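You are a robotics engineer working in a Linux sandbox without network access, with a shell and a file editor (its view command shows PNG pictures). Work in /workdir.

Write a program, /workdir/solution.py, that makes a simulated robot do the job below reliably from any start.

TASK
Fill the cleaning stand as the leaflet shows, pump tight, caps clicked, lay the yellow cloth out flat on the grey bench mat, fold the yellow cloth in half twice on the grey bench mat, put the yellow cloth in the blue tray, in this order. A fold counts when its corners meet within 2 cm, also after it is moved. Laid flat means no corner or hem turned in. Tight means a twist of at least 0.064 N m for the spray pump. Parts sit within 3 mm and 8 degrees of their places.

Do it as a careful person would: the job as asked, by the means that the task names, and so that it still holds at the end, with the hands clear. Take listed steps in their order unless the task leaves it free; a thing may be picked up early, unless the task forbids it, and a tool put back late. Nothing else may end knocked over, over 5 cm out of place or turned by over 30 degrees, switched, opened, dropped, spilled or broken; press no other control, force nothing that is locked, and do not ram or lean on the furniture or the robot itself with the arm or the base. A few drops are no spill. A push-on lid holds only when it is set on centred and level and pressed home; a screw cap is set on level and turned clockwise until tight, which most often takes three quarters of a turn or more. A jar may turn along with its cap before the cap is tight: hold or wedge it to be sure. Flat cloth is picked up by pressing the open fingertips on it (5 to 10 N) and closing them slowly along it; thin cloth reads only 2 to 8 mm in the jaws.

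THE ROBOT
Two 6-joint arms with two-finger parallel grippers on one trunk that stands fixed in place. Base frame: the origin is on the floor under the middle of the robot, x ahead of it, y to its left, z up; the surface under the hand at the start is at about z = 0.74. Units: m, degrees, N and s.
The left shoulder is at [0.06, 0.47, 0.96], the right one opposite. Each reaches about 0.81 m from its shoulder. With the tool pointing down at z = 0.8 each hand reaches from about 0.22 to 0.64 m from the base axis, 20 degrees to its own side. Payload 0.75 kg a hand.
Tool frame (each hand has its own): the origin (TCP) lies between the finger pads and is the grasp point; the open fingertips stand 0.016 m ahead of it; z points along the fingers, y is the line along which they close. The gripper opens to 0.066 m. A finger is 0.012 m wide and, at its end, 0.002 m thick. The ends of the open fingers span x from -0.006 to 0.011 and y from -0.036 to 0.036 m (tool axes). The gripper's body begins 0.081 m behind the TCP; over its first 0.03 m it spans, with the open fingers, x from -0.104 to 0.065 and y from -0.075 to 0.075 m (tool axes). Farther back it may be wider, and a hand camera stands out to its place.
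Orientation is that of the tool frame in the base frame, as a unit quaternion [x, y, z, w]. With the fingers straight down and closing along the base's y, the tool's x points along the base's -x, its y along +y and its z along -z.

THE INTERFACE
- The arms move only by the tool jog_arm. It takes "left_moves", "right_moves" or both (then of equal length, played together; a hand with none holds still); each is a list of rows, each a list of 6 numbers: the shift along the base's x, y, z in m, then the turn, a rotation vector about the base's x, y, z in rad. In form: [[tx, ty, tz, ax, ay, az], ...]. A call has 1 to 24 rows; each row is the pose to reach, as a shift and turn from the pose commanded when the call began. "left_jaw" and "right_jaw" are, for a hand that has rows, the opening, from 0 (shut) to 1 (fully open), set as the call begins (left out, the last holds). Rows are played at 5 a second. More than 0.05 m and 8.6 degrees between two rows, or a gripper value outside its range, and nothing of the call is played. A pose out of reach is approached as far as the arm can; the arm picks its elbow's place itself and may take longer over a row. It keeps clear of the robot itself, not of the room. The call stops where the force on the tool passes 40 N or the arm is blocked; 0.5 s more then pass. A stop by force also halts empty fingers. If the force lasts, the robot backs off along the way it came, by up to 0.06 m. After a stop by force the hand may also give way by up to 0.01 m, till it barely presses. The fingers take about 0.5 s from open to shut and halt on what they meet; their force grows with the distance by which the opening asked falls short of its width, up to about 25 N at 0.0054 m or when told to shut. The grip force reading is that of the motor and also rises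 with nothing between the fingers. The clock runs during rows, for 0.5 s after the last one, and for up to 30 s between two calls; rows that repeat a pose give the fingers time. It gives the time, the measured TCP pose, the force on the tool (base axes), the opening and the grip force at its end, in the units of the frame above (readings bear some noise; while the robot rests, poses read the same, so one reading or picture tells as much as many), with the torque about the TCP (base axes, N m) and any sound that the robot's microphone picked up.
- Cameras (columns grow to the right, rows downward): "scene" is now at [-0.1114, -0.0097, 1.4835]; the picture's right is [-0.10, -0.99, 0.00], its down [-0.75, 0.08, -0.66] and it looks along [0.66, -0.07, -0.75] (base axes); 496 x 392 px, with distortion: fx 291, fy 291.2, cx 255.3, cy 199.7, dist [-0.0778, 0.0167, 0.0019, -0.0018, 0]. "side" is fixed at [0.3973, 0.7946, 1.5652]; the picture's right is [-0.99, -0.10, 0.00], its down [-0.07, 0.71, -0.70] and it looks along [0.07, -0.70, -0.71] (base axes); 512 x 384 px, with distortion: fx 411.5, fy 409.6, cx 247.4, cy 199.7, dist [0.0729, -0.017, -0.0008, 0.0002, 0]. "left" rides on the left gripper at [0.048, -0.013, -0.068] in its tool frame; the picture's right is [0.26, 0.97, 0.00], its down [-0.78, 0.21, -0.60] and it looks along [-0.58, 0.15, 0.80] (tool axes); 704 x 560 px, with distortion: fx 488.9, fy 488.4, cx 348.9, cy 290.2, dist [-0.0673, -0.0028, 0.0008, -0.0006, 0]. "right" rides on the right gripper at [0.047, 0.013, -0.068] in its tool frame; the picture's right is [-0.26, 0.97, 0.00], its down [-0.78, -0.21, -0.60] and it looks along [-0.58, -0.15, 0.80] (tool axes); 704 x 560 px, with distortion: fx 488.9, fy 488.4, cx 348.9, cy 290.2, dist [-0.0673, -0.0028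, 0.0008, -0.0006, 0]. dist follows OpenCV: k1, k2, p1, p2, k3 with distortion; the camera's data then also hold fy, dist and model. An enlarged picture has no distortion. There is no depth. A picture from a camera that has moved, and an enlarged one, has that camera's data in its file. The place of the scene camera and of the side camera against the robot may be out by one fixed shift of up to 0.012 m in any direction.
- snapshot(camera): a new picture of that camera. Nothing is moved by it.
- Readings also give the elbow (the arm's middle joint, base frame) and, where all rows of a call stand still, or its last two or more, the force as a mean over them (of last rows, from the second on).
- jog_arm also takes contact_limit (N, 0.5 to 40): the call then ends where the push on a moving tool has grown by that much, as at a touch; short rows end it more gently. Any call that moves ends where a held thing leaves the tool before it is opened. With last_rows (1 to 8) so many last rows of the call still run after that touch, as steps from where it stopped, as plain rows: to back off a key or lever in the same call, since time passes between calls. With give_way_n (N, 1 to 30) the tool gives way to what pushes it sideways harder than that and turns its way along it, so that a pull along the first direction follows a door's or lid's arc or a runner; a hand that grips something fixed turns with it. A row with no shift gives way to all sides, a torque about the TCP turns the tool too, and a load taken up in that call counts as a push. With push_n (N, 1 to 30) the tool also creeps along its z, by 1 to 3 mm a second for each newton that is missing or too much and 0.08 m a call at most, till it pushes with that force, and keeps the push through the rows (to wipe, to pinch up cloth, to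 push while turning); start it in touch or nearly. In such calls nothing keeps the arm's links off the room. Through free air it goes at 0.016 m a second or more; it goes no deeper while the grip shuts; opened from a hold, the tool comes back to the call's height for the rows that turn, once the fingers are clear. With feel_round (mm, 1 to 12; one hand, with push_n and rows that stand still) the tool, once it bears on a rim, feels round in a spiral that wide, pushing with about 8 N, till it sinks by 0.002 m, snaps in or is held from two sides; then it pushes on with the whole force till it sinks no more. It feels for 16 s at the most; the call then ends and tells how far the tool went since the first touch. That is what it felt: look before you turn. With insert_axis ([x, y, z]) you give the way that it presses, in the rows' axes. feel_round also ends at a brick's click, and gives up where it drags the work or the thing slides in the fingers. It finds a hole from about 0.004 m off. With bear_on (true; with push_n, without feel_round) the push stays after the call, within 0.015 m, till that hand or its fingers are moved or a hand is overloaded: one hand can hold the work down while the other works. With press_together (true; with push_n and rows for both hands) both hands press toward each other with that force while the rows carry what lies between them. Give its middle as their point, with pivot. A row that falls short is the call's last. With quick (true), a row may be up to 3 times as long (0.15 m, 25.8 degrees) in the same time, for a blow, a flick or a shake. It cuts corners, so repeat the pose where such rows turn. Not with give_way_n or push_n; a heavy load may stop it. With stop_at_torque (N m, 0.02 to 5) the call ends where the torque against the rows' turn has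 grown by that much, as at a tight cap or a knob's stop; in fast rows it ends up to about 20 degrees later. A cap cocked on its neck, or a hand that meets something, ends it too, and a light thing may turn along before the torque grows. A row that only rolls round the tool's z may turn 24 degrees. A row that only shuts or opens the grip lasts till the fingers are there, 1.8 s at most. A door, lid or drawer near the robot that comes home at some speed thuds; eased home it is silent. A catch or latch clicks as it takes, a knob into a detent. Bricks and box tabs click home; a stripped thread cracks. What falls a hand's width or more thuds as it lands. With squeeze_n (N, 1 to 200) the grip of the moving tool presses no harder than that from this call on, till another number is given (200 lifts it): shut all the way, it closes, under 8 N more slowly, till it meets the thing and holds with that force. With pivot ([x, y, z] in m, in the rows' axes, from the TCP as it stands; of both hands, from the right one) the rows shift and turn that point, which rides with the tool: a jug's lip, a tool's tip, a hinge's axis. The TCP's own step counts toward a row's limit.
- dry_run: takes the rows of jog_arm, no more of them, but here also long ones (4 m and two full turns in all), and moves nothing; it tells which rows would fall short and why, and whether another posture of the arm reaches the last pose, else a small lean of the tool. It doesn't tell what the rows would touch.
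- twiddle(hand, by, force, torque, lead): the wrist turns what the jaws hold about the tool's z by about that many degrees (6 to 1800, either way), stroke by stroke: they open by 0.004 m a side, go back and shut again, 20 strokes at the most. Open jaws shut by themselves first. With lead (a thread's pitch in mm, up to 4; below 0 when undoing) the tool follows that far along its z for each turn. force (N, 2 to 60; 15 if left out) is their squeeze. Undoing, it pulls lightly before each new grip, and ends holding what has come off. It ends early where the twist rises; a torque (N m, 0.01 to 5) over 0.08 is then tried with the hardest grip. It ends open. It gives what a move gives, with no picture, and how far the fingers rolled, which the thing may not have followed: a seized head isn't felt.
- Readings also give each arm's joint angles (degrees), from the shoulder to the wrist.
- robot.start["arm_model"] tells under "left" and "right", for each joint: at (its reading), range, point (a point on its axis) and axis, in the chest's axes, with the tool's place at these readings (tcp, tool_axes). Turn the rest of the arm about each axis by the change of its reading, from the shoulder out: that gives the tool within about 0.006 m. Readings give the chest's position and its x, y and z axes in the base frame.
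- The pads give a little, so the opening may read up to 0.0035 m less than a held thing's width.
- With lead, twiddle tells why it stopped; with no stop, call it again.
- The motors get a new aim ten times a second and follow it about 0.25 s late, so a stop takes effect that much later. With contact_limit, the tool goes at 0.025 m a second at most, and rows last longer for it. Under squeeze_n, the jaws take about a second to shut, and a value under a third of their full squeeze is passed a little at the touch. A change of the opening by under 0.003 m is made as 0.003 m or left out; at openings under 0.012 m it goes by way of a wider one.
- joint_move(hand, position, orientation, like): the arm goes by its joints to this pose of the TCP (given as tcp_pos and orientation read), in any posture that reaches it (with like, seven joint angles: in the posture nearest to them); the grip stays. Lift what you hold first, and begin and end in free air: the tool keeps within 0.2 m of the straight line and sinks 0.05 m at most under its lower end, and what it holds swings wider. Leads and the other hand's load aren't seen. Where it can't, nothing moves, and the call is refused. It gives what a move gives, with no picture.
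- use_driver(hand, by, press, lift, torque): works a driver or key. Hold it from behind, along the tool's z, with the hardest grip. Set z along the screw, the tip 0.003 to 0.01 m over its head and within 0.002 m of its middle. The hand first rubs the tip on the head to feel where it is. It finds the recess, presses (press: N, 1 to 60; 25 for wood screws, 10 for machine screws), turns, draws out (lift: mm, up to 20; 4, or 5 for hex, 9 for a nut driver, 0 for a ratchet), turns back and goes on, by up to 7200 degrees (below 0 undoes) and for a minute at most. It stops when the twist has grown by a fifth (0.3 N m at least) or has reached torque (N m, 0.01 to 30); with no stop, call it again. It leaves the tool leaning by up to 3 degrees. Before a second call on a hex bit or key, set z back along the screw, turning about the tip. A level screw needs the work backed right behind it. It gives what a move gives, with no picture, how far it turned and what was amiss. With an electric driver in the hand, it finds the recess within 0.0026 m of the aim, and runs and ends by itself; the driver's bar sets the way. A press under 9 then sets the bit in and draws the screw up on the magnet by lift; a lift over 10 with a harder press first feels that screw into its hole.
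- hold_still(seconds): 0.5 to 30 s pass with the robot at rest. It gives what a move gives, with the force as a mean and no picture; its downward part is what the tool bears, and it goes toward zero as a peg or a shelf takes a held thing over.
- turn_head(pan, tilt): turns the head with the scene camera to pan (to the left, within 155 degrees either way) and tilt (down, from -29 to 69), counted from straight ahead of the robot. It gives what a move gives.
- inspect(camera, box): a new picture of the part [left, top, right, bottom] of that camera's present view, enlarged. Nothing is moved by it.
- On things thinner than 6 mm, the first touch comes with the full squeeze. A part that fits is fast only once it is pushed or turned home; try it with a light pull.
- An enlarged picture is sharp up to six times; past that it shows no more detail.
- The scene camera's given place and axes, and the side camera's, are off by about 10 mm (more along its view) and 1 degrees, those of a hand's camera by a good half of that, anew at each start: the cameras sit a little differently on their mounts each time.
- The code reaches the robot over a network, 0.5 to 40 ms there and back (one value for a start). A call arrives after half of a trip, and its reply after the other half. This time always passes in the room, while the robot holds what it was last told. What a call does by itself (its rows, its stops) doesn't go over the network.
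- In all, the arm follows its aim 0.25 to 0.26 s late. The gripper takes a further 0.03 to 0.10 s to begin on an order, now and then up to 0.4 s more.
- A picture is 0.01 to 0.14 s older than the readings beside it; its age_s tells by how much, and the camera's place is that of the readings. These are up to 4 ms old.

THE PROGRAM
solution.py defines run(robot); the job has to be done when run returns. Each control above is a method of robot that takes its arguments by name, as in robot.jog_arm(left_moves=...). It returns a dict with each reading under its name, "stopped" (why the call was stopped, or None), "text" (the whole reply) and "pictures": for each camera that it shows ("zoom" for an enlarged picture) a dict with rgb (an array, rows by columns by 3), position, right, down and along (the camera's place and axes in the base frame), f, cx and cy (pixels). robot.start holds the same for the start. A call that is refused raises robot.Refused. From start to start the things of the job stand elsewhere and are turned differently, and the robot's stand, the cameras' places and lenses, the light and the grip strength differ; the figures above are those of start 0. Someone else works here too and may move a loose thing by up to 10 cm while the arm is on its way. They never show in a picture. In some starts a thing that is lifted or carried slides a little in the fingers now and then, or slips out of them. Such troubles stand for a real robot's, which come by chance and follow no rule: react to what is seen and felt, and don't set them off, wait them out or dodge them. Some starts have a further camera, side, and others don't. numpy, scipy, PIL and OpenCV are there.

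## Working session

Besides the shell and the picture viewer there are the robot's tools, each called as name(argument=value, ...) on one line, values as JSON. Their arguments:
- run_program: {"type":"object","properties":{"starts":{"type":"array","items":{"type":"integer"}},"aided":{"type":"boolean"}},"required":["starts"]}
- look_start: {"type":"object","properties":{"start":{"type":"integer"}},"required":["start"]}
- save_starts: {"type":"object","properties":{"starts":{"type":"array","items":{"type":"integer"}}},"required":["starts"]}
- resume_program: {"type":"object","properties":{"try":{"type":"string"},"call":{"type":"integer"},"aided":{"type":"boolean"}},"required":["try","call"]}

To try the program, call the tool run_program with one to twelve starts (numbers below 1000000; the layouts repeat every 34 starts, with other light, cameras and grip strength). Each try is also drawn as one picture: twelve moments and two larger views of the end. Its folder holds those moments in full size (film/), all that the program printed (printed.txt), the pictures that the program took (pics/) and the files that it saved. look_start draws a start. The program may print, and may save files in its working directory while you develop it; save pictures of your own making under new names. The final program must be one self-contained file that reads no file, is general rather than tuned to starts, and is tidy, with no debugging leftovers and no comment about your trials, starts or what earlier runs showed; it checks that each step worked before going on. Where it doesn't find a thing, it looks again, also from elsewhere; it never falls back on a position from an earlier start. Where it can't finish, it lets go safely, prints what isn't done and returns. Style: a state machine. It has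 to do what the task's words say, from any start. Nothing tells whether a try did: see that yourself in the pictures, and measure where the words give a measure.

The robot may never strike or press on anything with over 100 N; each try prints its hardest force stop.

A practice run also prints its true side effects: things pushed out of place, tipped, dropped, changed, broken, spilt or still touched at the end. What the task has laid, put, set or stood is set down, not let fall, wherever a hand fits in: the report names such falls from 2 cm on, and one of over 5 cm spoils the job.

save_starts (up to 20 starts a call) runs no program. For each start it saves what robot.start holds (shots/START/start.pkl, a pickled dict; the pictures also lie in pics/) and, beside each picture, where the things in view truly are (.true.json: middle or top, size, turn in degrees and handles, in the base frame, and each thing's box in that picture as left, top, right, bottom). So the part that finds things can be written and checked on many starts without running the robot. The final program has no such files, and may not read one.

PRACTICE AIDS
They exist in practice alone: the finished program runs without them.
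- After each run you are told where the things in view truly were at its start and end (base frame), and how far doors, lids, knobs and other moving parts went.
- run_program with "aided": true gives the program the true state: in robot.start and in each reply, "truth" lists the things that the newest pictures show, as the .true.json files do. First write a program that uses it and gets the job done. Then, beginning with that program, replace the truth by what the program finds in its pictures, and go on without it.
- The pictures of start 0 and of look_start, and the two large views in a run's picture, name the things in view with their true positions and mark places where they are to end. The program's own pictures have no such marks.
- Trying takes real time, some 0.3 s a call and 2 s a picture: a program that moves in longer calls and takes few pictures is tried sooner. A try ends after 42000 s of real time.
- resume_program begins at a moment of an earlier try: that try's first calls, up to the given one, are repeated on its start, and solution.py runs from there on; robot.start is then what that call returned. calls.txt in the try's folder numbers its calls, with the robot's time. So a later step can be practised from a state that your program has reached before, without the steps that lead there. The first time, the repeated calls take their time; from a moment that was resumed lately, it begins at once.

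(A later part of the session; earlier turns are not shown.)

```bash
cd /workdir; ls; ls runs | tail -15; wc -l parts/*; cat dev/tn.py
```

```text
dev
out
parts
parts_013
parts_014
parts_015
parts_016
parts_017
parts_020
parts_021
parts_024
parts_028
parts_036
pics
runs
shots
solution.py
start0
030_start98
031_start45
032_start98
033_start45
034_start98
035_start98
036_start136
036_start147
036_start180
036_start207
036_start212
036_start229
036_start243
036_start250
036_start86
   210 parts/p00_base.py
    66 parts/p10_kin.py
    82 parts/p20_body.py
   179 parts/p30_calib.py
    61 parts/p31_fingers.py
   205 parts/p40_arm.py
   258 parts/p50_shapes.py
   151 parts/p55_things.py
   192 parts/p60_see.py
   212 parts/p65_bench.py
   149 parts/p70_plan.py
    41 parts/p72_mover.py
   367 parts/p75_stand.py
   172 parts/p80_outline.py
   699 parts/p85_cloth.py
   221 parts/p90_job.py
  3265 total
"""notes of a run, one entry a line: nt.py RUN_start from to [pattern]"""
import sys,re
r,s=sys.argv[1].split('_'); a,b=int(sys.argv[2]),int(sys.argv[3]); pat=sys.argv[4] if len(sys.argv)>4 else ''
for l in open(f'/workdir/runs/{r}_start{s}/notes.txt').read().replace('\n ',' ').split('\n'):
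    m=re.match(r'\[(\d+) ',l)
    if m and a<=int(m.group(1))<=b and re.search(pat,l) and not re.search('< .{0,12}stops so far',l): print(re.sub(' +',' ',l.replace('np.float64','').replace('array',''))[:190])
```

```bash
cd /workdir; cat parts/p90_job.py
```

```text
# ---------------------------------------------------------------- the state machine

STEPS = [("mount", "spray bottle"), ("mount", "spray pump"), ("tighten", "spray pump"), ("mount", "blue cap"),
         ("click", "blue cap"), ("mount", "dust brush"), ("mount", "swab tube"), ("mount", "green cap"),
         ("click", "green cap"), ("mount", "dust blower")]
CLOTH_STEPS = ["lay the cloth out flat", "fold the cloth", "fold the cloth again", "put the cloth in the tray"]
MOST_TRIES = {"survey": 3, "mount": 11, "tighten": 14, "click": 3, "spread": 70, "fold": 24, "unfold": 7, "stow": 10,
              "recover": 60}
WIDEST_GAP = 0.02  # between corners that are to meet


def folds_shown(outline):
    """How many neat folds the cloth has by its outline, or None if it has no neat shape."""
    quad = outline.quad()
    sides, fill = sides_of(quad), outline.area / area_of(quad)
    note("  SHAPE", sides * 1e3, length(quad[:2] - quad[2:]) * 1e3, "fill %.3f area %.3f" % (fill, outline.area / 0.09),
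         [round(c.quality, 1) for c in outline.corners])
    short, long = sides[::2], sides[1::2]
    square = all(corner_near([outline], point, unit(quad.mean(0) - point), 0.012, 0.5) is not None for point in quad)
    if square and outline.area > 0.93 * CLOTH_SIDE ** 2 and sides.min() > 0.281 and sides.max() < 0.32:
        return 0
    if fill > 0.9 and long.min() > 0.27 and long.max() < 0.325 and short.min() > 0.12 and short.max() < 0.175:
        return 1
    if fill > 0.88 and sides.min() > 0.115 and sides.max() < 0.185:
        return 2
    return None


class Job:
    """Each state does one thing, checks it and returns the next state; any trouble leads to recover."""

    def __init__(self, robot):
        self.cell = Cell(robot)
        self.bench = Bench(self.cell)
        self.fitter, self.folder = Fitter(self.bench), Folder(self.bench)
        self.tries, self.fastened = Counter(), set()
        self.name, self.transfer, self.outline = None, None, None
        self.searches, self.folds_made, self.cloth_done, self.corners_meet = 0, 0, 0, True
        self.resume = self.survey

    def run(self):
        state = self.survey
        while state:
            try:
                note("STATE", state.__name__, self.name)
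                state = state()
            except Exception as trouble:
                probe("error", trouble)
                note(f"Trouble in {state.__name__}: {trouble}.")
                state = self.recover if self.may_try("recover") else self.finish

    def may_try(self, action, name=None):
        self.tries[action, name] += 1
        return self.tries[action, name] <= MOST_TRIES[action]

    def is_done(self, action, name):
        return name in (self.bench.mounted if action == "mount" else self.fastened)

    def survey(self):
        if not self.may_try("survey"):
            return self.finish
        for hand in HANDS:
            self.cell.anchor(hand, PARKED[hand])
        self.bench.survey()
        probe("survey")
        self.resume = self.choose
        return self.choose

    def choose(self):
        """The first step at the stand that is still to be done and may still be tried."""
        self.fastened &= self.bench.mounted
        for action, name in STEPS:
            ready = self.bench.has_seat(name) if action == "mount" else name in self.bench.mounted
            if ready and not self.is_done(action, name) and self.may_try(action, name):
                self.name = name
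                return {"mount": self.fetch, "tighten": self.tighten, "click": self.click}[action]
        return self.review_stand

    def review_stand(self):
        """Go on to the cloth if, with the hands out of the way, all that was mounted still shows in its place."""
        mounted = set(self.bench.mounted)
        self.fitter.park()
        self.bench.refresh()
        if self.bench.mounted == mounted:
            self.resume = self.judge_cloth
        return self.resume

    def fetch(self):
        """Pick the part up; if that hand cannot mount it so, put it where it can be taken better."""
        fitter, bench = self.fitter, self.bench
        if self.name not in bench.things or self.tries["mount", self.name] % 4 == 0:
            return self.search
        fitter.planner.boldness = ramp(self.tries["mount", self.name], 2, 6)
        self.transfer, direct = fitter.plan(self.name)
        between = self.transfer.place.tool * self.transfer.grip.held
        fitter.pick(self.transfer)
        if direct:
            return self.mount
        fitter.set_down(self.transfer.place.tool, between)
        return self.choose

    def search(self):
        """Look for a missing part with the hands' cameras, over another stretch of the mat each time."""
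        self.fitter.park()
        self.bench.forget(self.name)
        self.searches += 1
        self.bench.refresh(self.bench.look_round(self.bench.mat_point(0.26, (0.65, 0.2, 0.45, 0.1)[self.searches % 4])))
        if self.name not in self.bench.things:
            raise Trouble(f"the {self.name} is not in sight")
        return self.choose

    def mount(self):
        fitter, name = self.fitter, self.name
        fitter.carry(self.transfer.place.tool.shifted(UP * (entry_of(name) + 0.025)))
        seat = fitter.insert(fitter.sight_seat, entry_of(name))
        fitter.let_go(self.transfer.grip.opening(0.009))
        fitter.check_mount(name, seat)
        probe("mounted", name)
        if name.endswith("cap") and "snap" in self.cell.heard:
            self.fastened.add(name)
        return self.choose

    def tighten(self):
        """The pump is tight when it sticks and looks to be down; if it looks a little high, it has to stick once more."""
        fitter = self.fitter
        stuck, share = fitter.tighten(), fitter.screwed_share()
        note("  screwed", stuck, share)
        probe("mounted", self.name)
        if stuck and share > (0.45 if self.tries["stick", self.name] else 0.8):
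            self.fastened.add(self.name)
        elif stuck:
            self.tries["stick", self.name], fitter.stuck = share > 0.45, 1.0
        return self.choose

    def click(self):
        fitter, name = self.fitter, self.name
        clicked = fitter.press_home(name)
        fitter.check_mount(name, self.bench.seat(name))
        probe("mounted", name)
        if clicked:
            self.fastened.add(name)
        return self.choose

    def judge_cloth(self):
        """Look how far the cloth has got; only folds that were made from the flat count."""
        outline = self.folder.look(2 ** self.folds_made)
        probe("judge")
        folds = folds_shown(outline)
        overhangs = not cell_values(self.bench.mat, outline.points + AHEAD * 0.012).all()
        if folds is None or folds > self.folds_made or folds == 0 and overhangs and self.tries["spread", None] < 10:
            self.cloth_done, self.folds_made, self.outline = 0, 0, Outline(outline.view)
            return self.spread if self.may_try("spread") else self.finish
        self.cloth_done, self.folds_made, self.outline = max(folds, 1), folds, Outline(outline.view, 2 ** folds)
        return self.check_corners if folds else self.fold

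    def check_corners(self):
        """A fold counts if its corners meet, at first with a margin for what the picture misses; else it is made anew."""
        folds, gap = self.folds_made, self.folder.corner_gap(self.outline)
        if gap > WIDEST_GAP - 0.0025 * ramp(self.tries["unfold", None], 5, 1) * (folds - 1) and self.may_try("unfold"):
            return self.unfold
        in_tray = np.abs(self.bench.things["tray"].pose.local(self.outline.points)[:, :2]).max() < 0.107
        self.cloth_done, self.corners_meet = folds + 1 + (folds == 2 and in_tray), gap < WIDEST_GAP
        return (self.fold, self.stow, self.finish)[self.cloth_done - 2]

    def unfold(self):
        self.folder.unfold(self.outline)
        return self.judge_cloth

    def spread(self):
        if self.bench.things["tray"].distance(self.outline.points).min() < 0.02:
            self.bench.find_again("tray")
        self.folder.open_up(self.outline, boldness=min(0.1 * (self.tries["spread", None] - 1), 0.6))
        return self.judge_cloth

    def fold(self):
        """Make the next fold; a cloth that lies where it cannot be folded is laid out anew."""
        if not self.may_try("fold"):
            return self.finish
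        folder, quad = self.folder, self.outline.quad()
        try:
            plan = (folder.plan_first_fold if self.cloth_done == 1 else folder.plan_second_fold)(quad)
        except Trouble as trouble:
            note("  no plan", trouble)
            return self.unfold if self.folds_made and self.may_try("unfold") else self.spread
        self.folds_made = self.cloth_done
        folder.fold(quad, *plan)
        return self.judge_cloth

    def stow(self):
        if not self.may_try("stow"):
            return self.finish
        self.bench.find_again("tray")
        self.folder.move_stack(self.outline, self.bench.things["tray"].pose)
        return self.judge_cloth

    def let_go_safely(self):
        self.folder.put_down()
        if self.fitter.load:
            self.fitter.put_back()
        for hand in HANDS:
            self.fitter.withdraw(hand)

    def recover(self):
        """Empty the hands, take them out of the way, and look where things are now."""
        self.let_go_safely()
        if self.resume == self.choose:
            self.bench.refresh()
        return self.resume

    def finish(self):
        try:
            self.let_go_safely()
        except Trouble as trouble:
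            note(f"The hands are not clear: {trouble}.")
        left = [f"{action} the {name}" for action, name in STEPS if not self.is_done(action, name)]
        left += CLOTH_STEPS[self.cloth_done:] + ["make the cloth's corners meet"] * (not self.corners_meet)
        note("Not done: " + ", ".join(left) + "." if left else "The job is done.")


def run(robot):
    Job(robot).run()
```

```bash
cd /workdir; cat parts/p85_cloth.py
```

```text
# ---------------------------------------------------------------- holding the cloth

TIP = Pose(FINGERTIP, np.eye(3))
PEEK = Pose([0.028, 0, -0.09], np.eye(3))
# How far a hand with the cloth in it may lean outward from its shoulder and sideways, the least first.
LEANS = sorted(itertools.product(np.arange(-24, 77, 4) * DEG, np.arange(-32, 33, 8) * DEG),
               key=lambda lean: np.hypot(lean[0], 1.5 * lean[1]))
SIDE = {"left": 1, "right": -1}
AHEAD, LEFT = np.eye(3)[:2]
LEAST_GAP, GOOD_GAP = 0.036, 0.06  # between the two arms
PINCH_STEP = {1: 0.003, 2: 0.0105, 4: 0.015}  # by how much the finger on so many layers stands higher than the one beside them


def cheapest(planner, options):
    """The plan, without its cost, for the best of the options; the planner raises Trouble where it finds none."""
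    plans = []
    for option in options:
        with suppress(Trouble):
            plans.append(planner(*option))
    if not plans:
        raise Trouble("the cloth is out of reach")
    return min(plans, key=lambda plan: plan[0])[1:]


def gap_between(points, others):
    return min(cKDTree(points).query(others, distance_upper_bound=GOOD_GAP)[0].min(), GOOD_GAP)


def patch(corner, first, second):
    """Points all over the parallelogram that two sides span from a corner."""
    shares = np.linspace(0, 1, 16)
    return (corner + shares[:, None, None] * first + shares[:, None] * second).reshape(-1, 3)


class Pinch:
    """A hold on a hem: one fingertip starts a gap outside it, the other one a bite inside.

    With a gap below zero both start on the cloth, and take its top layer alone.
    """

    def __init__(self, hem, inward, bite, layers=1, gap=0.008):
        self.inward, self.layers, self.opening, self.step = inward, layers, bite + gap, PINCH_STEP[layers] * (gap > 0)
        self.spot = at_height(hem + inward * (bite - self.opening / 2), TABLE + 0.005 * layers * (gap < 0))
        self.tool, self.yaw, self.pinned = None, 0.0, None
        self.flap, self.beside = bite, 0.0

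    def tool_at(self, yaw, tilt):
        """The tool with its open fingertips down, the outer one lower by the cloth's thickness."""
        R = tool_down(yaw, tilt)
        R = turn(np.cross(self.closing(R), UP) * self.step / self.opening) @ R
        return Pose(at_height(self.spot - R @ FINGERTIP, self.spot[2] + fingertip_drop(R, self.opening)), R)

    def closing(self, R):
        """The way from the outer finger to the inner one."""
        return R[:, 1] * np.sign(R[:, 1] @ self.inward)

    def leaning(self, lean):
        """The tool's axes with its body that far over the cloth."""
        return turn(np.cross(UP, self.inward) * (self.step / self.opening + lean)) @ self.tool.R

    def shift(self, shift):
        self.spot, self.tool = self.spot + at_height(shift, 0), self.tool.shifted(at_height(shift, 0))


class Holder(Mover):
    """Takes hold of the cloth, carries it and lets it go."""

    def __init__(self, bench):
        super().__init__(bench)
        self.holding = []

    def look(self, layers=1):
        """The cloth's whole outline, with the hands out of the way."""
        self.park()
        rough = Outline(self.cell.view("scene"))
        view = self.cell.view("scene", rough.points, 0.04)
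        self.bench.mark_cloth([view])
        return Outline(view, layers)

    def tip(self, hand):
        return self.cell.arms[hand].pose * TIP

    def arms_gap(self, poses, width):
        """How far the arms keep from each other, truly or as the robot reckons it from its readings."""
        if len(poses) < 2:
            return np.inf
        read = {hand: forward(hand, self.cell.calibration.joints_for(hand, poses[hand])) for hand in HANDS}
        return min(gap_between(*(arm_skin(hand, both[hand], width) for hand in HANDS)) for both in (poses, read))

    def closing_room(self, tool, opening):
        """How far the line along which the fingertips close keeps from the things."""
        return self.bench.room(tool.world(FINGERTIP + np.outer(np.linspace(-0.5, 0.5, 9) * opening, LEFT)), ["cloth"]).min()

    def ways_to(self, hand, pinch, most_skew, end):
        """Costs, yaws and tool poses for a pinch, the plainest first; end is a place and a turn for the wrist to get to."""
        ways = [(abs(tilt) + abs(skew) * 45 / max(most_skew, 45), bearing(pinch.inward) + (skew + flip) * DEG, tilt * DEG)
                for skew in range(-most_skew, most_skew + 1, 15) for flip in (-90, 90) for tilt in range(-30, 46, 5)]
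        for cost, yaw, tilt in sorted(ways):
            tool = pinch.tool_at(yaw, tilt)
            if (all(within_reach(hand, pose, 20 * DEG) for pose in (tool, tool * PEEK))
                    and self.closing_room(tool, pinch.opening) > 0.012):
                first = inverse(hand, tool)[5]
                last = inverse(hand, Pose(end[0], tool_down(yaw + end[1])))[5] if end else first
                if not end or abs(last) < 150 * DEG and abs(last - first) < np.pi:
                    room = self.bench.arm_room(hand, tool, pinch.opening, ["cloth"])
                    if room > 0.001 and self.bench.arm_room(hand, tool * PEEK, JAW_SPAN, ["cloth"]) > 0.008:
                        yield cost + posture_cost(hand, tool) + abs(last) / DEG / 10 + 15 * (room < 0.005), yaw, tool

    def plan_pinches(self, pinches, most_skew, ends=None):
        """Give the pinches the best tool poses that go together; returns what they cost."""
        ways = [[(*way, arm_skin(hand, way[2], pinch.opening)) for way in itertools.islice(
            self.ways_to(hand, pinch, most_skew, ends and ends[hand]), 8 if len(pinches) == 1 else 60)]
            for hand, pinch in pinches.items()]
        best = np.inf, None
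        for choice in sorted(itertools.product(*ways), key=lambda choice: sum(way[0] for way in choice)):
            cost = sum(way[0] for way in choice)
            if cost < best[0] and (len(choice) == 1 or gap_between(choice[0][3], choice[1][3]) > LEAST_GAP):
                gap = min(self.arms_gap({hand: way[2] * back for hand, way in zip(pinches, choice)}, width)
                          for back, width in ((UNTURNED, 0.045), (PEEK, JAW_SPAN)))
                cost += 1.5 * max(GOOD_GAP - gap, 0) / MM
                best = (cost, choice) if gap > LEAST_GAP and cost < best[0] else best
        if not best[1]:
            raise Trouble("the cloth is out of reach")
        for pinch, way in zip(pinches.values(), best[1]):
            pinch.yaw, pinch.tool = way[1:3]
        return best[0]

    def held_at(self, hand, tip, R):
        """The tool with its fingertips there that leans least from R, within reach and clear of the things."""
        outward = unit(at_height(tip - SHOULDER[hand], 0))
        for out, aside in LEANS:
            pose = Pose(tip, turn(np.cross(outward, UP) * out + outward * aside) @ R) * TIP.inverse()
            roll, pitch = inverse(hand, pose)[3:5]
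            if (within_reach(hand, pose, 22 * DEG) and abs(roll) < 70 * DEG and 23 * DEG < pitch < 116 * DEG
                    and self.bench.arm_room(hand, pose, 0.025, ["cloth"]) > 0.003):
                return pose
        raise Trouble(f"the {hand} hand cannot hold the cloth where it has to")

    def shifted_hold(self, hand, shift):
        """The tool with its fingertips shifted from where they are, or as near to that as the arm gets."""
        tip = self.tip(hand).shifted(shift)
        try:
            return self.held_at(hand, tip.p, tip.R)
        except Trouble:
            return pulled_in(hand, tip * TIP.inverse())

    def posed(self, pinches, tips, turning=0.0, lean=None):
        """Tool poses that have the pinched spots at these places, turned by that much; two hands lean apart.

        The hands are upright; with a lean over the cloth, they keep the sideways lean of the pinch instead.
        """
        middle = np.mean(list(tips.values()), 0)
        axes = {hand: tool_down(pinch.yaw) if lean is None else pinch.leaning(lean) for hand, pinch in pinches.items()}
        for apart in (12, 24, 36) if lean is None else (0, 8, 16):
            poses = {hand: self.held_at(hand, tips[hand], turn(np.cross(unit(middle - tips[hand]), UP) * apart * DEG)
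                                        @ rot_z(turning) @ R) for hand, R in axes.items()}
            if self.arms_gap(poses, 0.02) > LEAST_GAP:
                return poses
        raise Trouble("the hands would come too near each other")

    def sweep(self, waypoints, step=0.03):
        """Lead the fingertips straight from one set of tool poses to the next, and check that they keep the cloth."""
        if not waypoints:
            return
        arms = self.cell.arms
        paths = {hand: [arms[hand].pose] for hand in waypoints[0]}
        for poses in waypoints:
            legs = {hand: (path[-1] * TIP, poses[hand] * TIP) for hand, path in paths.items()}
            shares = max((eased(start.offset_to(end), step) for start, end in legs.values()), key=len)
            for hand, (start, end) in legs.items():
                paths[hand] += [start.toward(end, share) * TIP.inverse() for share in shares]
        self.cell.follow({hand: path[1:] for hand, path in paths.items()})
        note("  swept", [(hand, (arms[hand].pose.p - path[-1].p) * 1e3, arms[hand].width) for hand, path in paths.items()])
        if any(arms[hand].width < 0.0008 for hand in self.holding):
            raise Trouble("the cloth has slipped out of the fingers")

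    def peek(self, pinches):
        """Go above the pinches with open fingers; returns the outline that each hand's camera sees."""
        self.park(set(HANDS) - set(pinches))
        self.travel({hand: pinch.tool * PEEK for hand, pinch in pinches.items()}, JAW_SPAN)
        return {hand: Outline(self.cell.view(hand), pinch.layers) for hand, pinch in pinches.items()}

    def take(self, pinches):
        """Press the open fingertips on the cloth, close them along it and lift it a little."""
        cell, arms = self.cell, self.cell.arms
        if min(self.closing_room(pinch.tool, pinch.opening) for pinch in pinches.values()) < 0.008:
            raise Trouble("the fingers would catch more than the cloth")
        above = {z: {hand: pinch.tool.shifted(UP * z * MM) for hand, pinch in pinches.items()} for z in (70, 35, 20, 1)}
        cell.move_both(above[70], 0.03, {hand: pinch.opening for hand, pinch in pinches.items()}, squeeze_n=200)
        self.sweep([above[20]], 0.02)
        self.sweep([above[1]], 0.008)
        self.press_down(pinches)
        for hand, pinch in pinches.items():
            pinch.pinned = self.tip(hand).p + pinch.closing(arms[hand].pose.R) * arms[hand].width / 2
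        self.holding = list(pinches)
        self.close_slowly(pinches)
        note("  pinched", [(hand, (arms[hand].pose.p - pinches[hand].tool.p) * 1e3, arms[hand].width) for hand in pinches])
        self.sweep([above[35]], 0.015)
        for hand in pinches:
            if not arms[hand].anchored:
                cell.anchor(hand, arms[hand].pose.shifted(UP * 0.015))
        probe("taken")

    def press_down(self, pinches):
        """Push harder, a few newtons at a time, till the fingertips are down and sink no more."""
        arms, pressing = self.cell.arms, list(pinches)
        for _ in range(4):
            before = {hand: arms[hand].pose.p[2] for hand in pressing}
            self.cell.play({hand: [arms[hand].aim + arms[hand].pushing(-UP * 4)] for hand in pressing})
            note("  press", [(hand, (arms[hand].pose.p - pinches[hand].tool.p) * 1e3, arms[hand].force) for hand in pressing])
            pressing = [hand for hand in pressing if arms[hand].force[2] < 12
                        and not before[hand] - 0.0015 < arms[hand].pose.p[2] < pinches[hand].tool.p[2] + 0.002]
            if not pressing:
                break

    def close_slowly(self, pinches):
        for share in (0.65, 0.3, 0):
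            self.cell.grip({hand: pinch.opening * share for hand, pinch in pinches.items()}, 1 if share else 2)

    def let_go(self, outward=np.zeros(3)):
        """Open the fingers, ease them off the held hem that way, and open them wide before they rise."""
        hands, self.holding = self.holding, []
        for wider, shift in ((0.024, outward * 0.006 + UP * 0.014), (0.022, UP * 0.055)):
            self.cell.grip({hand: self.cell.arms[hand].width + wider for hand in hands}, 2, squeeze_n=200)
            self.sweep([{hand: self.shifted_hold(hand, shift) for hand in hands}], 0.02)

    def put_down(self):
        """Lower whatever is held of the cloth, and let go of it."""
        hands, self.holding = [hand for hand in self.holding if self.cell.arms[hand].width > 0.0008], []
        if hands:
            self.sweep([{hand: self.shifted_hold(hand, UP * (TABLE + 0.03 - self.tip(hand).p[2])) for hand in hands}])
            self.holding = hands
            self.let_go()


# ---------------------------------------------------------------- spreading the cloth

BITE, BESIDE = 0.035, 0.016
HANGING, HALF_HEM = CLOTH_SIDE - BITE, 0.13
NEAREST_HEM = PLATFORM_EDGE[0] + 0.085  # nearer to the robot than this, the hands cannot take a hem square
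# The way of a single held corner, from the work place: high enough for the cloth to hang free, then down to its near left.
TRAIL = np.array([[0.15, 0, 0.42], [0.24, -0.12, 0.4], [0.18, -0.05, 0.27], [0.035, 0.125, 0.014]])


def turning_to_square(left, right):
    """How far two corners have to be turned to lie side by side."""
    return wrap(np.pi / 2 - bearing(left.place - right.place))


def laying_line(start, end, hanging):
    """Distances along the table and heights through which a hanging cloth is laid down taut, with a drag at first."""
    slack = max(start - end - hanging - 0.02, 0)
    return [(start, hanging + 0.002), (start - 0.028, hanging - 0.01), (start - slack - 0.06, hanging - 0.04),
            (end + 0.06, 0.06), (end, 0.014)]


class Spreader(Holder):
    """Gets the cloth flat by hanging it from two corners, or by drawing one corner out."""

    def __init__(self, bench):
        super().__init__(bench)
        self.chance = np.random.default_rng(0)
        self.best_area, self.vain_hangs, self.last_held = 0.0, 0, []

    def near_edge(self):
        """How near to the robot the cloth may lie on the mat."""
        return max(self.bench.mat_point(0.008, 0)[0], NEAREST_HEM)

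    def crowding(self, points):
        """How much the things crowd a cloth that covers these points."""
        return sum(max(0, 1 - thing.distance(points + UP * 0.01).min() / 0.04) ** 2 for thing in self.bench.others())

    def work_place(self):
        """The middle of the near hem, for a cloth that lies clear of the things and near to both hands."""
        square = patch(-LEFT * CLOTH_SIDE / 2, AHEAD * CLOTH_SIDE, LEFT * CLOTH_SIDE)
        near, tray = self.near_edge(), self.bench.things["tray"].pose.p
        places = [np.array([near + x, tray[1] + y, TABLE]) for x in (0, 0.01) for y in np.arange(0.24, 0.42, 0.005)]
< truncated lines 278-448 >
...th and putting it away

# For a fold of so many layers: the bite, how far from the corner it is taken, and how far outside the hem the finger starts.
FOLD_PINCH = {1: (BITE, BESIDE, 0.008), 2: (0.048, 0.024, 0.005)}
LEVEL_RUN = {1: 0.028, 2: 0.005}  # the held side comes down at 45 degrees, and is drawn level for this last stretch
HIGHEST_HOLD, FLAP_LEAN, TWO_LAYERS = 0.145, 10 * DEG, 0.0052
# How far each hand aims past the lying corner: along the held side, and in the way of the fold. The second fold takes more
# length from the outer layer than from the inner one, so the first one leaves the upper layer a little ahead.
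AIM_PAST = {1: {"left": (0.0075, -0.001), "right": (0.0105, 0.0075)}, 2: dict.fromkeys(HANDS, (0.004, 0.009))}
STRIP_MISSES = np.array([[10, -12, 0], [-8, 0, 0], [10, 12, 0]]) * MM
STACK_LENGTH, STACK_BITE = 0.141, 0.052


def folding_way(ends, layers):
    """The way in which the held side goes to meet these ends: to the right for the first fold, ahead for the second."""
    return np.cross(UP, unit(ends[1] - ends[0])) * (-1 if layers == 1 else 1)


class Folder(Spreader):
    """Folds the flat cloth corner to corner, and lays the folded cloth in the tray."""

    def __init__(self, bench):
        super().__init__(bench)
        self.open_sides = [-LEFT, AHEAD]

    def near_pinches(self, quad, layers, ends=None):
        """Pinches for both hands by the corners of the quad's near side."""
        along, (bite, beside, gap) = unit(quad[1] - quad[0]), FOLD_PINCH[layers]
        pinches = {hand: Pinch(corner + along * SIDE[hand] * beside, np.cross(UP, along), bite, layers, gap)
                   for hand, corner in zip(HANDS, quad)}
        self.plan_pinches(pinches, 15, ends)
        for hand, pinch in pinches.items():
            pinch.beside = SIDE[hand] * beside
        return pinches

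    def strip_places(self):
        """The corners of strips that the first fold may leave, pointing ahead, the handiest first."""
        places, near, tray = [], self.near_edge(), self.bench.things["tray"]
        for x, y, skew in itertools.product({near, max(near, 0.28), max(near, 0.295)}, np.arange(-0.2, 0.01, 0.01),
                                            np.arange(-24, 1, 6) * DEG):
            ahead, left = heading(skew) * CLOTH_SIDE, heading(skew + np.pi / 2) * CLOTH_SIDE / 2
            corner = np.array([x + left[0] / 2, y, TABLE]) - left / 2
            covered = patch(corner - 0.1 * left, ahead, 1.4 * left)
            if tray.distance(covered + UP * 0.01).min() > 0.003:
                cost = self.crowding(covered) + 4 * abs(y + 0.08) + 0.8 * abs(skew) - 20 * x
                places.append((cost, corner + np.array([left, 0 * left, ahead, ahead + left])))
        return [quad for _, quad in sorted(places, key=lambda place: place[0])]

    def half_lay(self, pinches, ends, turning):
        """The way on which the cloth is hung up, turned, and laid down sideways to its middle from these ends on."""
        spots = np.array([pinch.spot for pinch in pinches.values()])
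        half, start, left = (spots[0] - spots[1]) / 2, spots.mean(0), np.cross(UP, unit(ends[1] - ends[0]))
        hung = start + AHEAD * 0.11
        stations = [(start + AHEAD * 0.04, 0.13, 0), (hung, HANGING + 0.03, 0)]
        stations += [(hung + (ends.mean(0) - hung) * share, HANGING + 0.045, share) for share in (1 / 3, 2 / 3, 1)]
        stations += [(ends.mean(0) + left * back, z, 1)
                     for back, z in ((0, HANGING + 0.002), (0.028, HANGING - 0.01), (0.09, HANGING - 0.04), (0.19, 0.12))]
        return [self.posed(pinches, {hand: at_height(middle + rot_z(turning * share) @ half * SIDE[hand] * 0.99, TABLE + z)
                                     for hand in HANDS}, turning * share) for middle, z, share in stations]

    def plan_first_fold(self, quad):
        """Pinches on the near hem, the way on which the far half is then laid down sideways, and where it ends.

        The strip never lands just where it is meant to, so a place is sought that can be missed by a little.
        """
        strips, pinches_for = self.strip_places()[:60], {}
        for misses, strip in itertools.product((STRIP_MISSES, STRIP_MISSES[:1] * 0), strips):
            ends = strip[1:3]
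            turning = round(wrap(bearing(ends[1] - ends[0]) - bearing(quad[1] - quad[0])), 3)
            with suppress(Trouble):
                pinches = pinches_for[turning] = pinches_for.get(turning) or self.near_pinches(
                    quad, 1, {hand: (end, turning) for hand, end in zip(HANDS, ends)})
                for miss, back in itertools.product(misses, (0, 0.06, 0.125)):
                    self.short_of(pinches, ends + miss, back, 0)
                waypoints = self.half_lay(pinches, ends, turning)
                for miss in misses[:2]:
                    self.plan_second_fold(strip + miss)
                return pinches, waypoints, ends
        raise Trouble("there is no room to fold the cloth")

    def plan_second_fold(self, quad):
        """Pinches on the strip's near end, the way on which they draw it nearer, and where its far end then is."""
        pinches = self.near_pinches(quad, 2)
        spots, ahead = np.mean([pinch.spot for pinch in pinches.values()], 0), unit(quad[2:].mean(0) - quad[:2].mean(0))
        shift = ahead * min(0.01, self.near_edge() + 0.01 - spots[0])
        landed, lifted = (self.posed(pinches, {hand: pinch.spot + shift + ahead * x + UP * z for hand, pinch in pinches.items()},
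                                     lean=lean) for x, z, lean in ((0.135, 0.02, FLAP_LEAN), (0, 0.17, -FLAP_LEAN)))
        return pinches, [lifted], quad[[3, 2]] + shift - ahead * 0.105

    def sight_corner(self, outline, pinch, place, inward):
        """The corner that a pinch belongs to, as the hand's camera sees it; the pinch is moved along with it."""
        (seen,), hems = square_corners([outline], place[None], [inward], 0.025, 0.05)
        note("  corner", hems, (seen - place) * 1e3)
        if hems < 2:
            raise Trouble("the cloth is not where it was")
        pinch.shift(seen - place)
        return seen

    def sight_corners(self, corners, inwards, reach, layers, cameras):
        """Where corners of the part that lies on the table are, as far as these cameras see them."""
        outlines = []
        for camera in cameras:
            view = self.cell.view(camera, corners if camera == "scene" else None, 0.08)
            with suppress(Trouble):
                outlines.append(Outline(view, layers))
        seen, hems = square_corners(outlines, corners, inwards, reach, 0.01 + 0.03 * layers)
        note("  ends", hems, (seen - corners)[:, :2] * 1e3)
        probe("ends", seen)
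        return seen

    def take_corners(self, quad, pinches):
        """Take the near side, and note how far from its corners each hand holds it; returns the side's length."""
        along, inward = unit(quad[1] - quad[0]), pinches["left"].inward
        corners = [self.sight_corner(near, pinches[hand], corner, unit(inward + along * SIDE[hand]))
                   for (hand, near), corner in zip(self.peek(pinches).items(), quad)]
        probe("corners", corners)
        self.take(pinches)
        for pinch, corner in zip(pinches.values(), corners):
            pinch.flap, pinch.beside = (pinch.pinned - corner) @ inward, (pinch.pinned - corner) @ along
        note("  flaps", {h: (p.flap * 1e3, p.beside * 1e3, self.cell.arms[h].width * 1e3) for h, p in pinches.items()})
        if pinches["right"].layers == 2 and self.cell.arms["right"].width < TWO_LAYERS:
            raise Trouble("the fingers have caught one layer only")
        return length(corners[1] - corners[0])

    def short_of(self, pinches, ends, back, drag):
        """Tool poses that far short of those from which the held corners drop onto the ends; higher after a drag."""
        layers, along = pinches["left"].layers, unit(ends[1] - ends[0])
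        height = 0.021 + 2 * layers * LAYER + max(back + drag - LEVEL_RUN[layers], 0) * (back > 0)
        axes = np.array([along, folding_way(ends, layers)])
        tips = {hand: at_height(end + np.add(AIM_PAST[layers][hand], [pinch.beside, -pinch.flap - back]) @ axes,
                                TABLE + min(height, HIGHEST_HOLD))
                for (hand, pinch), end in zip(pinches.items(), ends)}
        turning = wrap(bearing(np.cross(UP, along)) - bearing(pinches["left"].inward))
        return self.posed(pinches, tips, turning, FLAP_LEAN if layers == 2 else None)

    def draw_over(self, pinches, ends, *backs, drag=0.0):
        self.sweep([self.short_of(pinches, ends, back, drag) for back in backs], 0.013)

    def land_sheet(self, pinches, ends):
        """Draw the held side over the lying half, sighting both of its corners on the way; returns them."""
        for reach, backs in ((0.07, [0.125]), (0.025, [0.08, 0.05, 0.028, 0.012, 0])):
            along, way = unit(ends[1] - ends[0]), folding_way(ends, 1)
            ends = self.sight_corners(ends, [unit(along - way), unit(-along - way)], reach, 1, ("scene", *HANDS))
            self.draw_over(pinches, ends, *backs)
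        return ends

    def land_strip(self, pinches, ends, width):
        """Draw the held end over the lying half, and again and farther while that half is too long; returns its ends.

        Only the right end has corners. Under the held end, the right hand's camera alone can tell where they are.
        """
        way = pinches["right"].inward
        left = np.cross(UP, way)

        def sighted(reach, *cameras):
            return self.sight_corners(ends[1:], [unit(left - way)], reach, 2, cameras)[0] - ends[1]

        ends, farther = np.array([ends[1] + left * width, ends[1]]), 0.0
        for reach, cameras, backs in ((0.07, ["scene", "right"], [0.11]), (0.02, ["right"], [0.08, 0.05, 0.028]),
                                      (0.03, ["right"], [0.012, 0])):
            ends = ends + sighted(reach, *cameras)
            self.draw_over(pinches, ends, *backs)
        for _ in range(2):
            end = ends[1] + way * (sighted(0.02, "right") @ way)
            view = self.cell.view("scene", [end, end + left * 0.07 - way * STACK_LENGTH], 0.06)
            lying = Outline(view, 4).length_from(end, -way, left)
            short = min(1.3 * (lying - STACK_LENGTH), 0.016) if lying else (end - ends[1]) @ way - farther
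            note("  lying", lying, short * 1e3)
            probe("lying", [*end, lying or 0])
            if short < 0.004:
                break
            farther += short
            self.draw_over(pinches, ends + way * farther, 0.04, 0.012, 0, drag=farther)
        return ends

    def fold(self, quad, pinches, waypoints, ends):
        """Take the near side along the waypoints, and lay it down so that the corners meet."""
        layers, self.best_area, self.last_held = pinches["left"].layers, 0.0, []
        note("  FOLD", layers, ends)
        width = self.take_corners(quad, pinches)
        self.sweep(waypoints[:-4], 0.025)
        self.sweep(waypoints[-4:], 0.015)
        ends = self.land_sheet(pinches, ends) if layers == 1 else self.land_strip(pinches, ends, width)
        probe("folded", (pinches, ends))
        self.open_sides[layers - 1] = folding_way(ends, layers)
        self.let_go(self.open_sides[layers - 1])
        probe("released")

    def open_corner(self, quad):
        """The corner of the folded cloth at which its four corners lie."""
        return quad[(quad @ sum(self.open_sides)).argmax()]

    def side_view(self, corner, outward):
        """A picture of a corner from outside and a little above, by the right hand's camera; None if it cannot get there."""
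        for rise, skew in itertools.product(np.array([33, 45]) * DEG, sorted(np.arange(-60, 61, 15) * DEG, key=abs)):
            place = corner + (outward * np.cos(rise) + UP * np.sin(rise)) * 0.085
            pose = looking_at("right", place, bearing(-outward) + skew, corner)
            if within_reach("right", pose, 20 * DEG) and self.bench.arm_room("right", pose, JAW_SPAN, ["cloth"]) > 0.008:
                self.travel({"right": pose}, JAW_SPAN)
                return self.cell.view("right")
        return None

    def corner_gap(self, outline):
        """How far the corners of the folded cloth are from meeting, at the worst that can be seen."""
        quad, gaps = outline.quad(), [0.0]
        ends = sorted(quad[np.argsort(quad @ self.open_sides[0])[2:]], key=lambda end: -end @ self.open_sides[1])
        for corner, other in itertools.islice(itertools.permutations(ends), 4 // outline.layers):
            way = unit(corner - other)
            view = self.side_view(corner, np.cross(UP, way) * np.sign(np.cross(UP, way) @ self.open_sides[0]))
            if view:
                gaps.append(hem_gap(view, corner, way, outline.layers))
                probe("inspected", [*corner, *way, outline.layers, gaps[-1]])
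        note("  gaps", np.array(gaps) * 1e3)
        return max(gaps)

    def unfold(self, outline):
        """Lift the folded cloth by a corner of its top layer, so that it falls open, and lay it down at the work place."""
        quad = outline.quad()
        corner = self.open_corner(quad)
        pinch = Pinch(corner, unit(quad.mean(0) - corner), 0.068, outline.layers, -0.026)
        _, pinches, waypoints = self.plan_trail("right", self.work_place(), pinch, 90)
        self.peek(pinches)
        self.take(pinches)
        self.sweep(waypoints[:1], 0.02)
        self.sweep(waypoints[1:])
        self.let_go(-AHEAD)

    def move_stack(self, outline, goal):
        """Lift the folded cloth by its four corners and lay it down along a diagonal of the goal's axes."""
        quad = outline.quad()
        corner = self.open_corner(quad)
        inward, diagonal = unit(quad.mean(0) - corner), 2 * length(quad.mean(0) - corner)
        way = max((goal.R @ heading(angle * DEG) for angle in range(45, 360, 90)), key=lambda way: -way @ inward)
        turning = wrap(bearing(-way) - bearing(inward))
        pinch = Pinch(corner, inward, STACK_BITE, 4)
        pinches, hanging = {"right": pinch}, diagonal - STACK_BITE
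        self.plan_pinches(pinches, 15, {"right": (goal.p, turning)})
        waypoints = [self.posed(pinches, {"right": pinch.spot + inward * 0.03 + UP * (hanging + 0.05)})]
        line = [(0.125, hanging + 0.04)] + laying_line(0.125, STACK_BITE - 0.01 - diagonal / 2, hanging)
        waypoints += [self.posed(pinches, {"right": goal.p - way * back + UP * (z + 0.016)}, turning) for back, z in line]
        self.sight_corner(self.peek(pinches)["right"], pinch, corner, inward)
        self.take(pinches)
        self.sweep(waypoints[:1], 0.015)
        probe("stack up")
        self.sweep(waypoints[1:2], 0.02)
        self.sweep(waypoints[2:], 0.012)
        probe("stack down")
        self.let_go(way)
        probe("released")
        self.open_sides = [rot_z(turning) @ side for side in self.open_sides]
```

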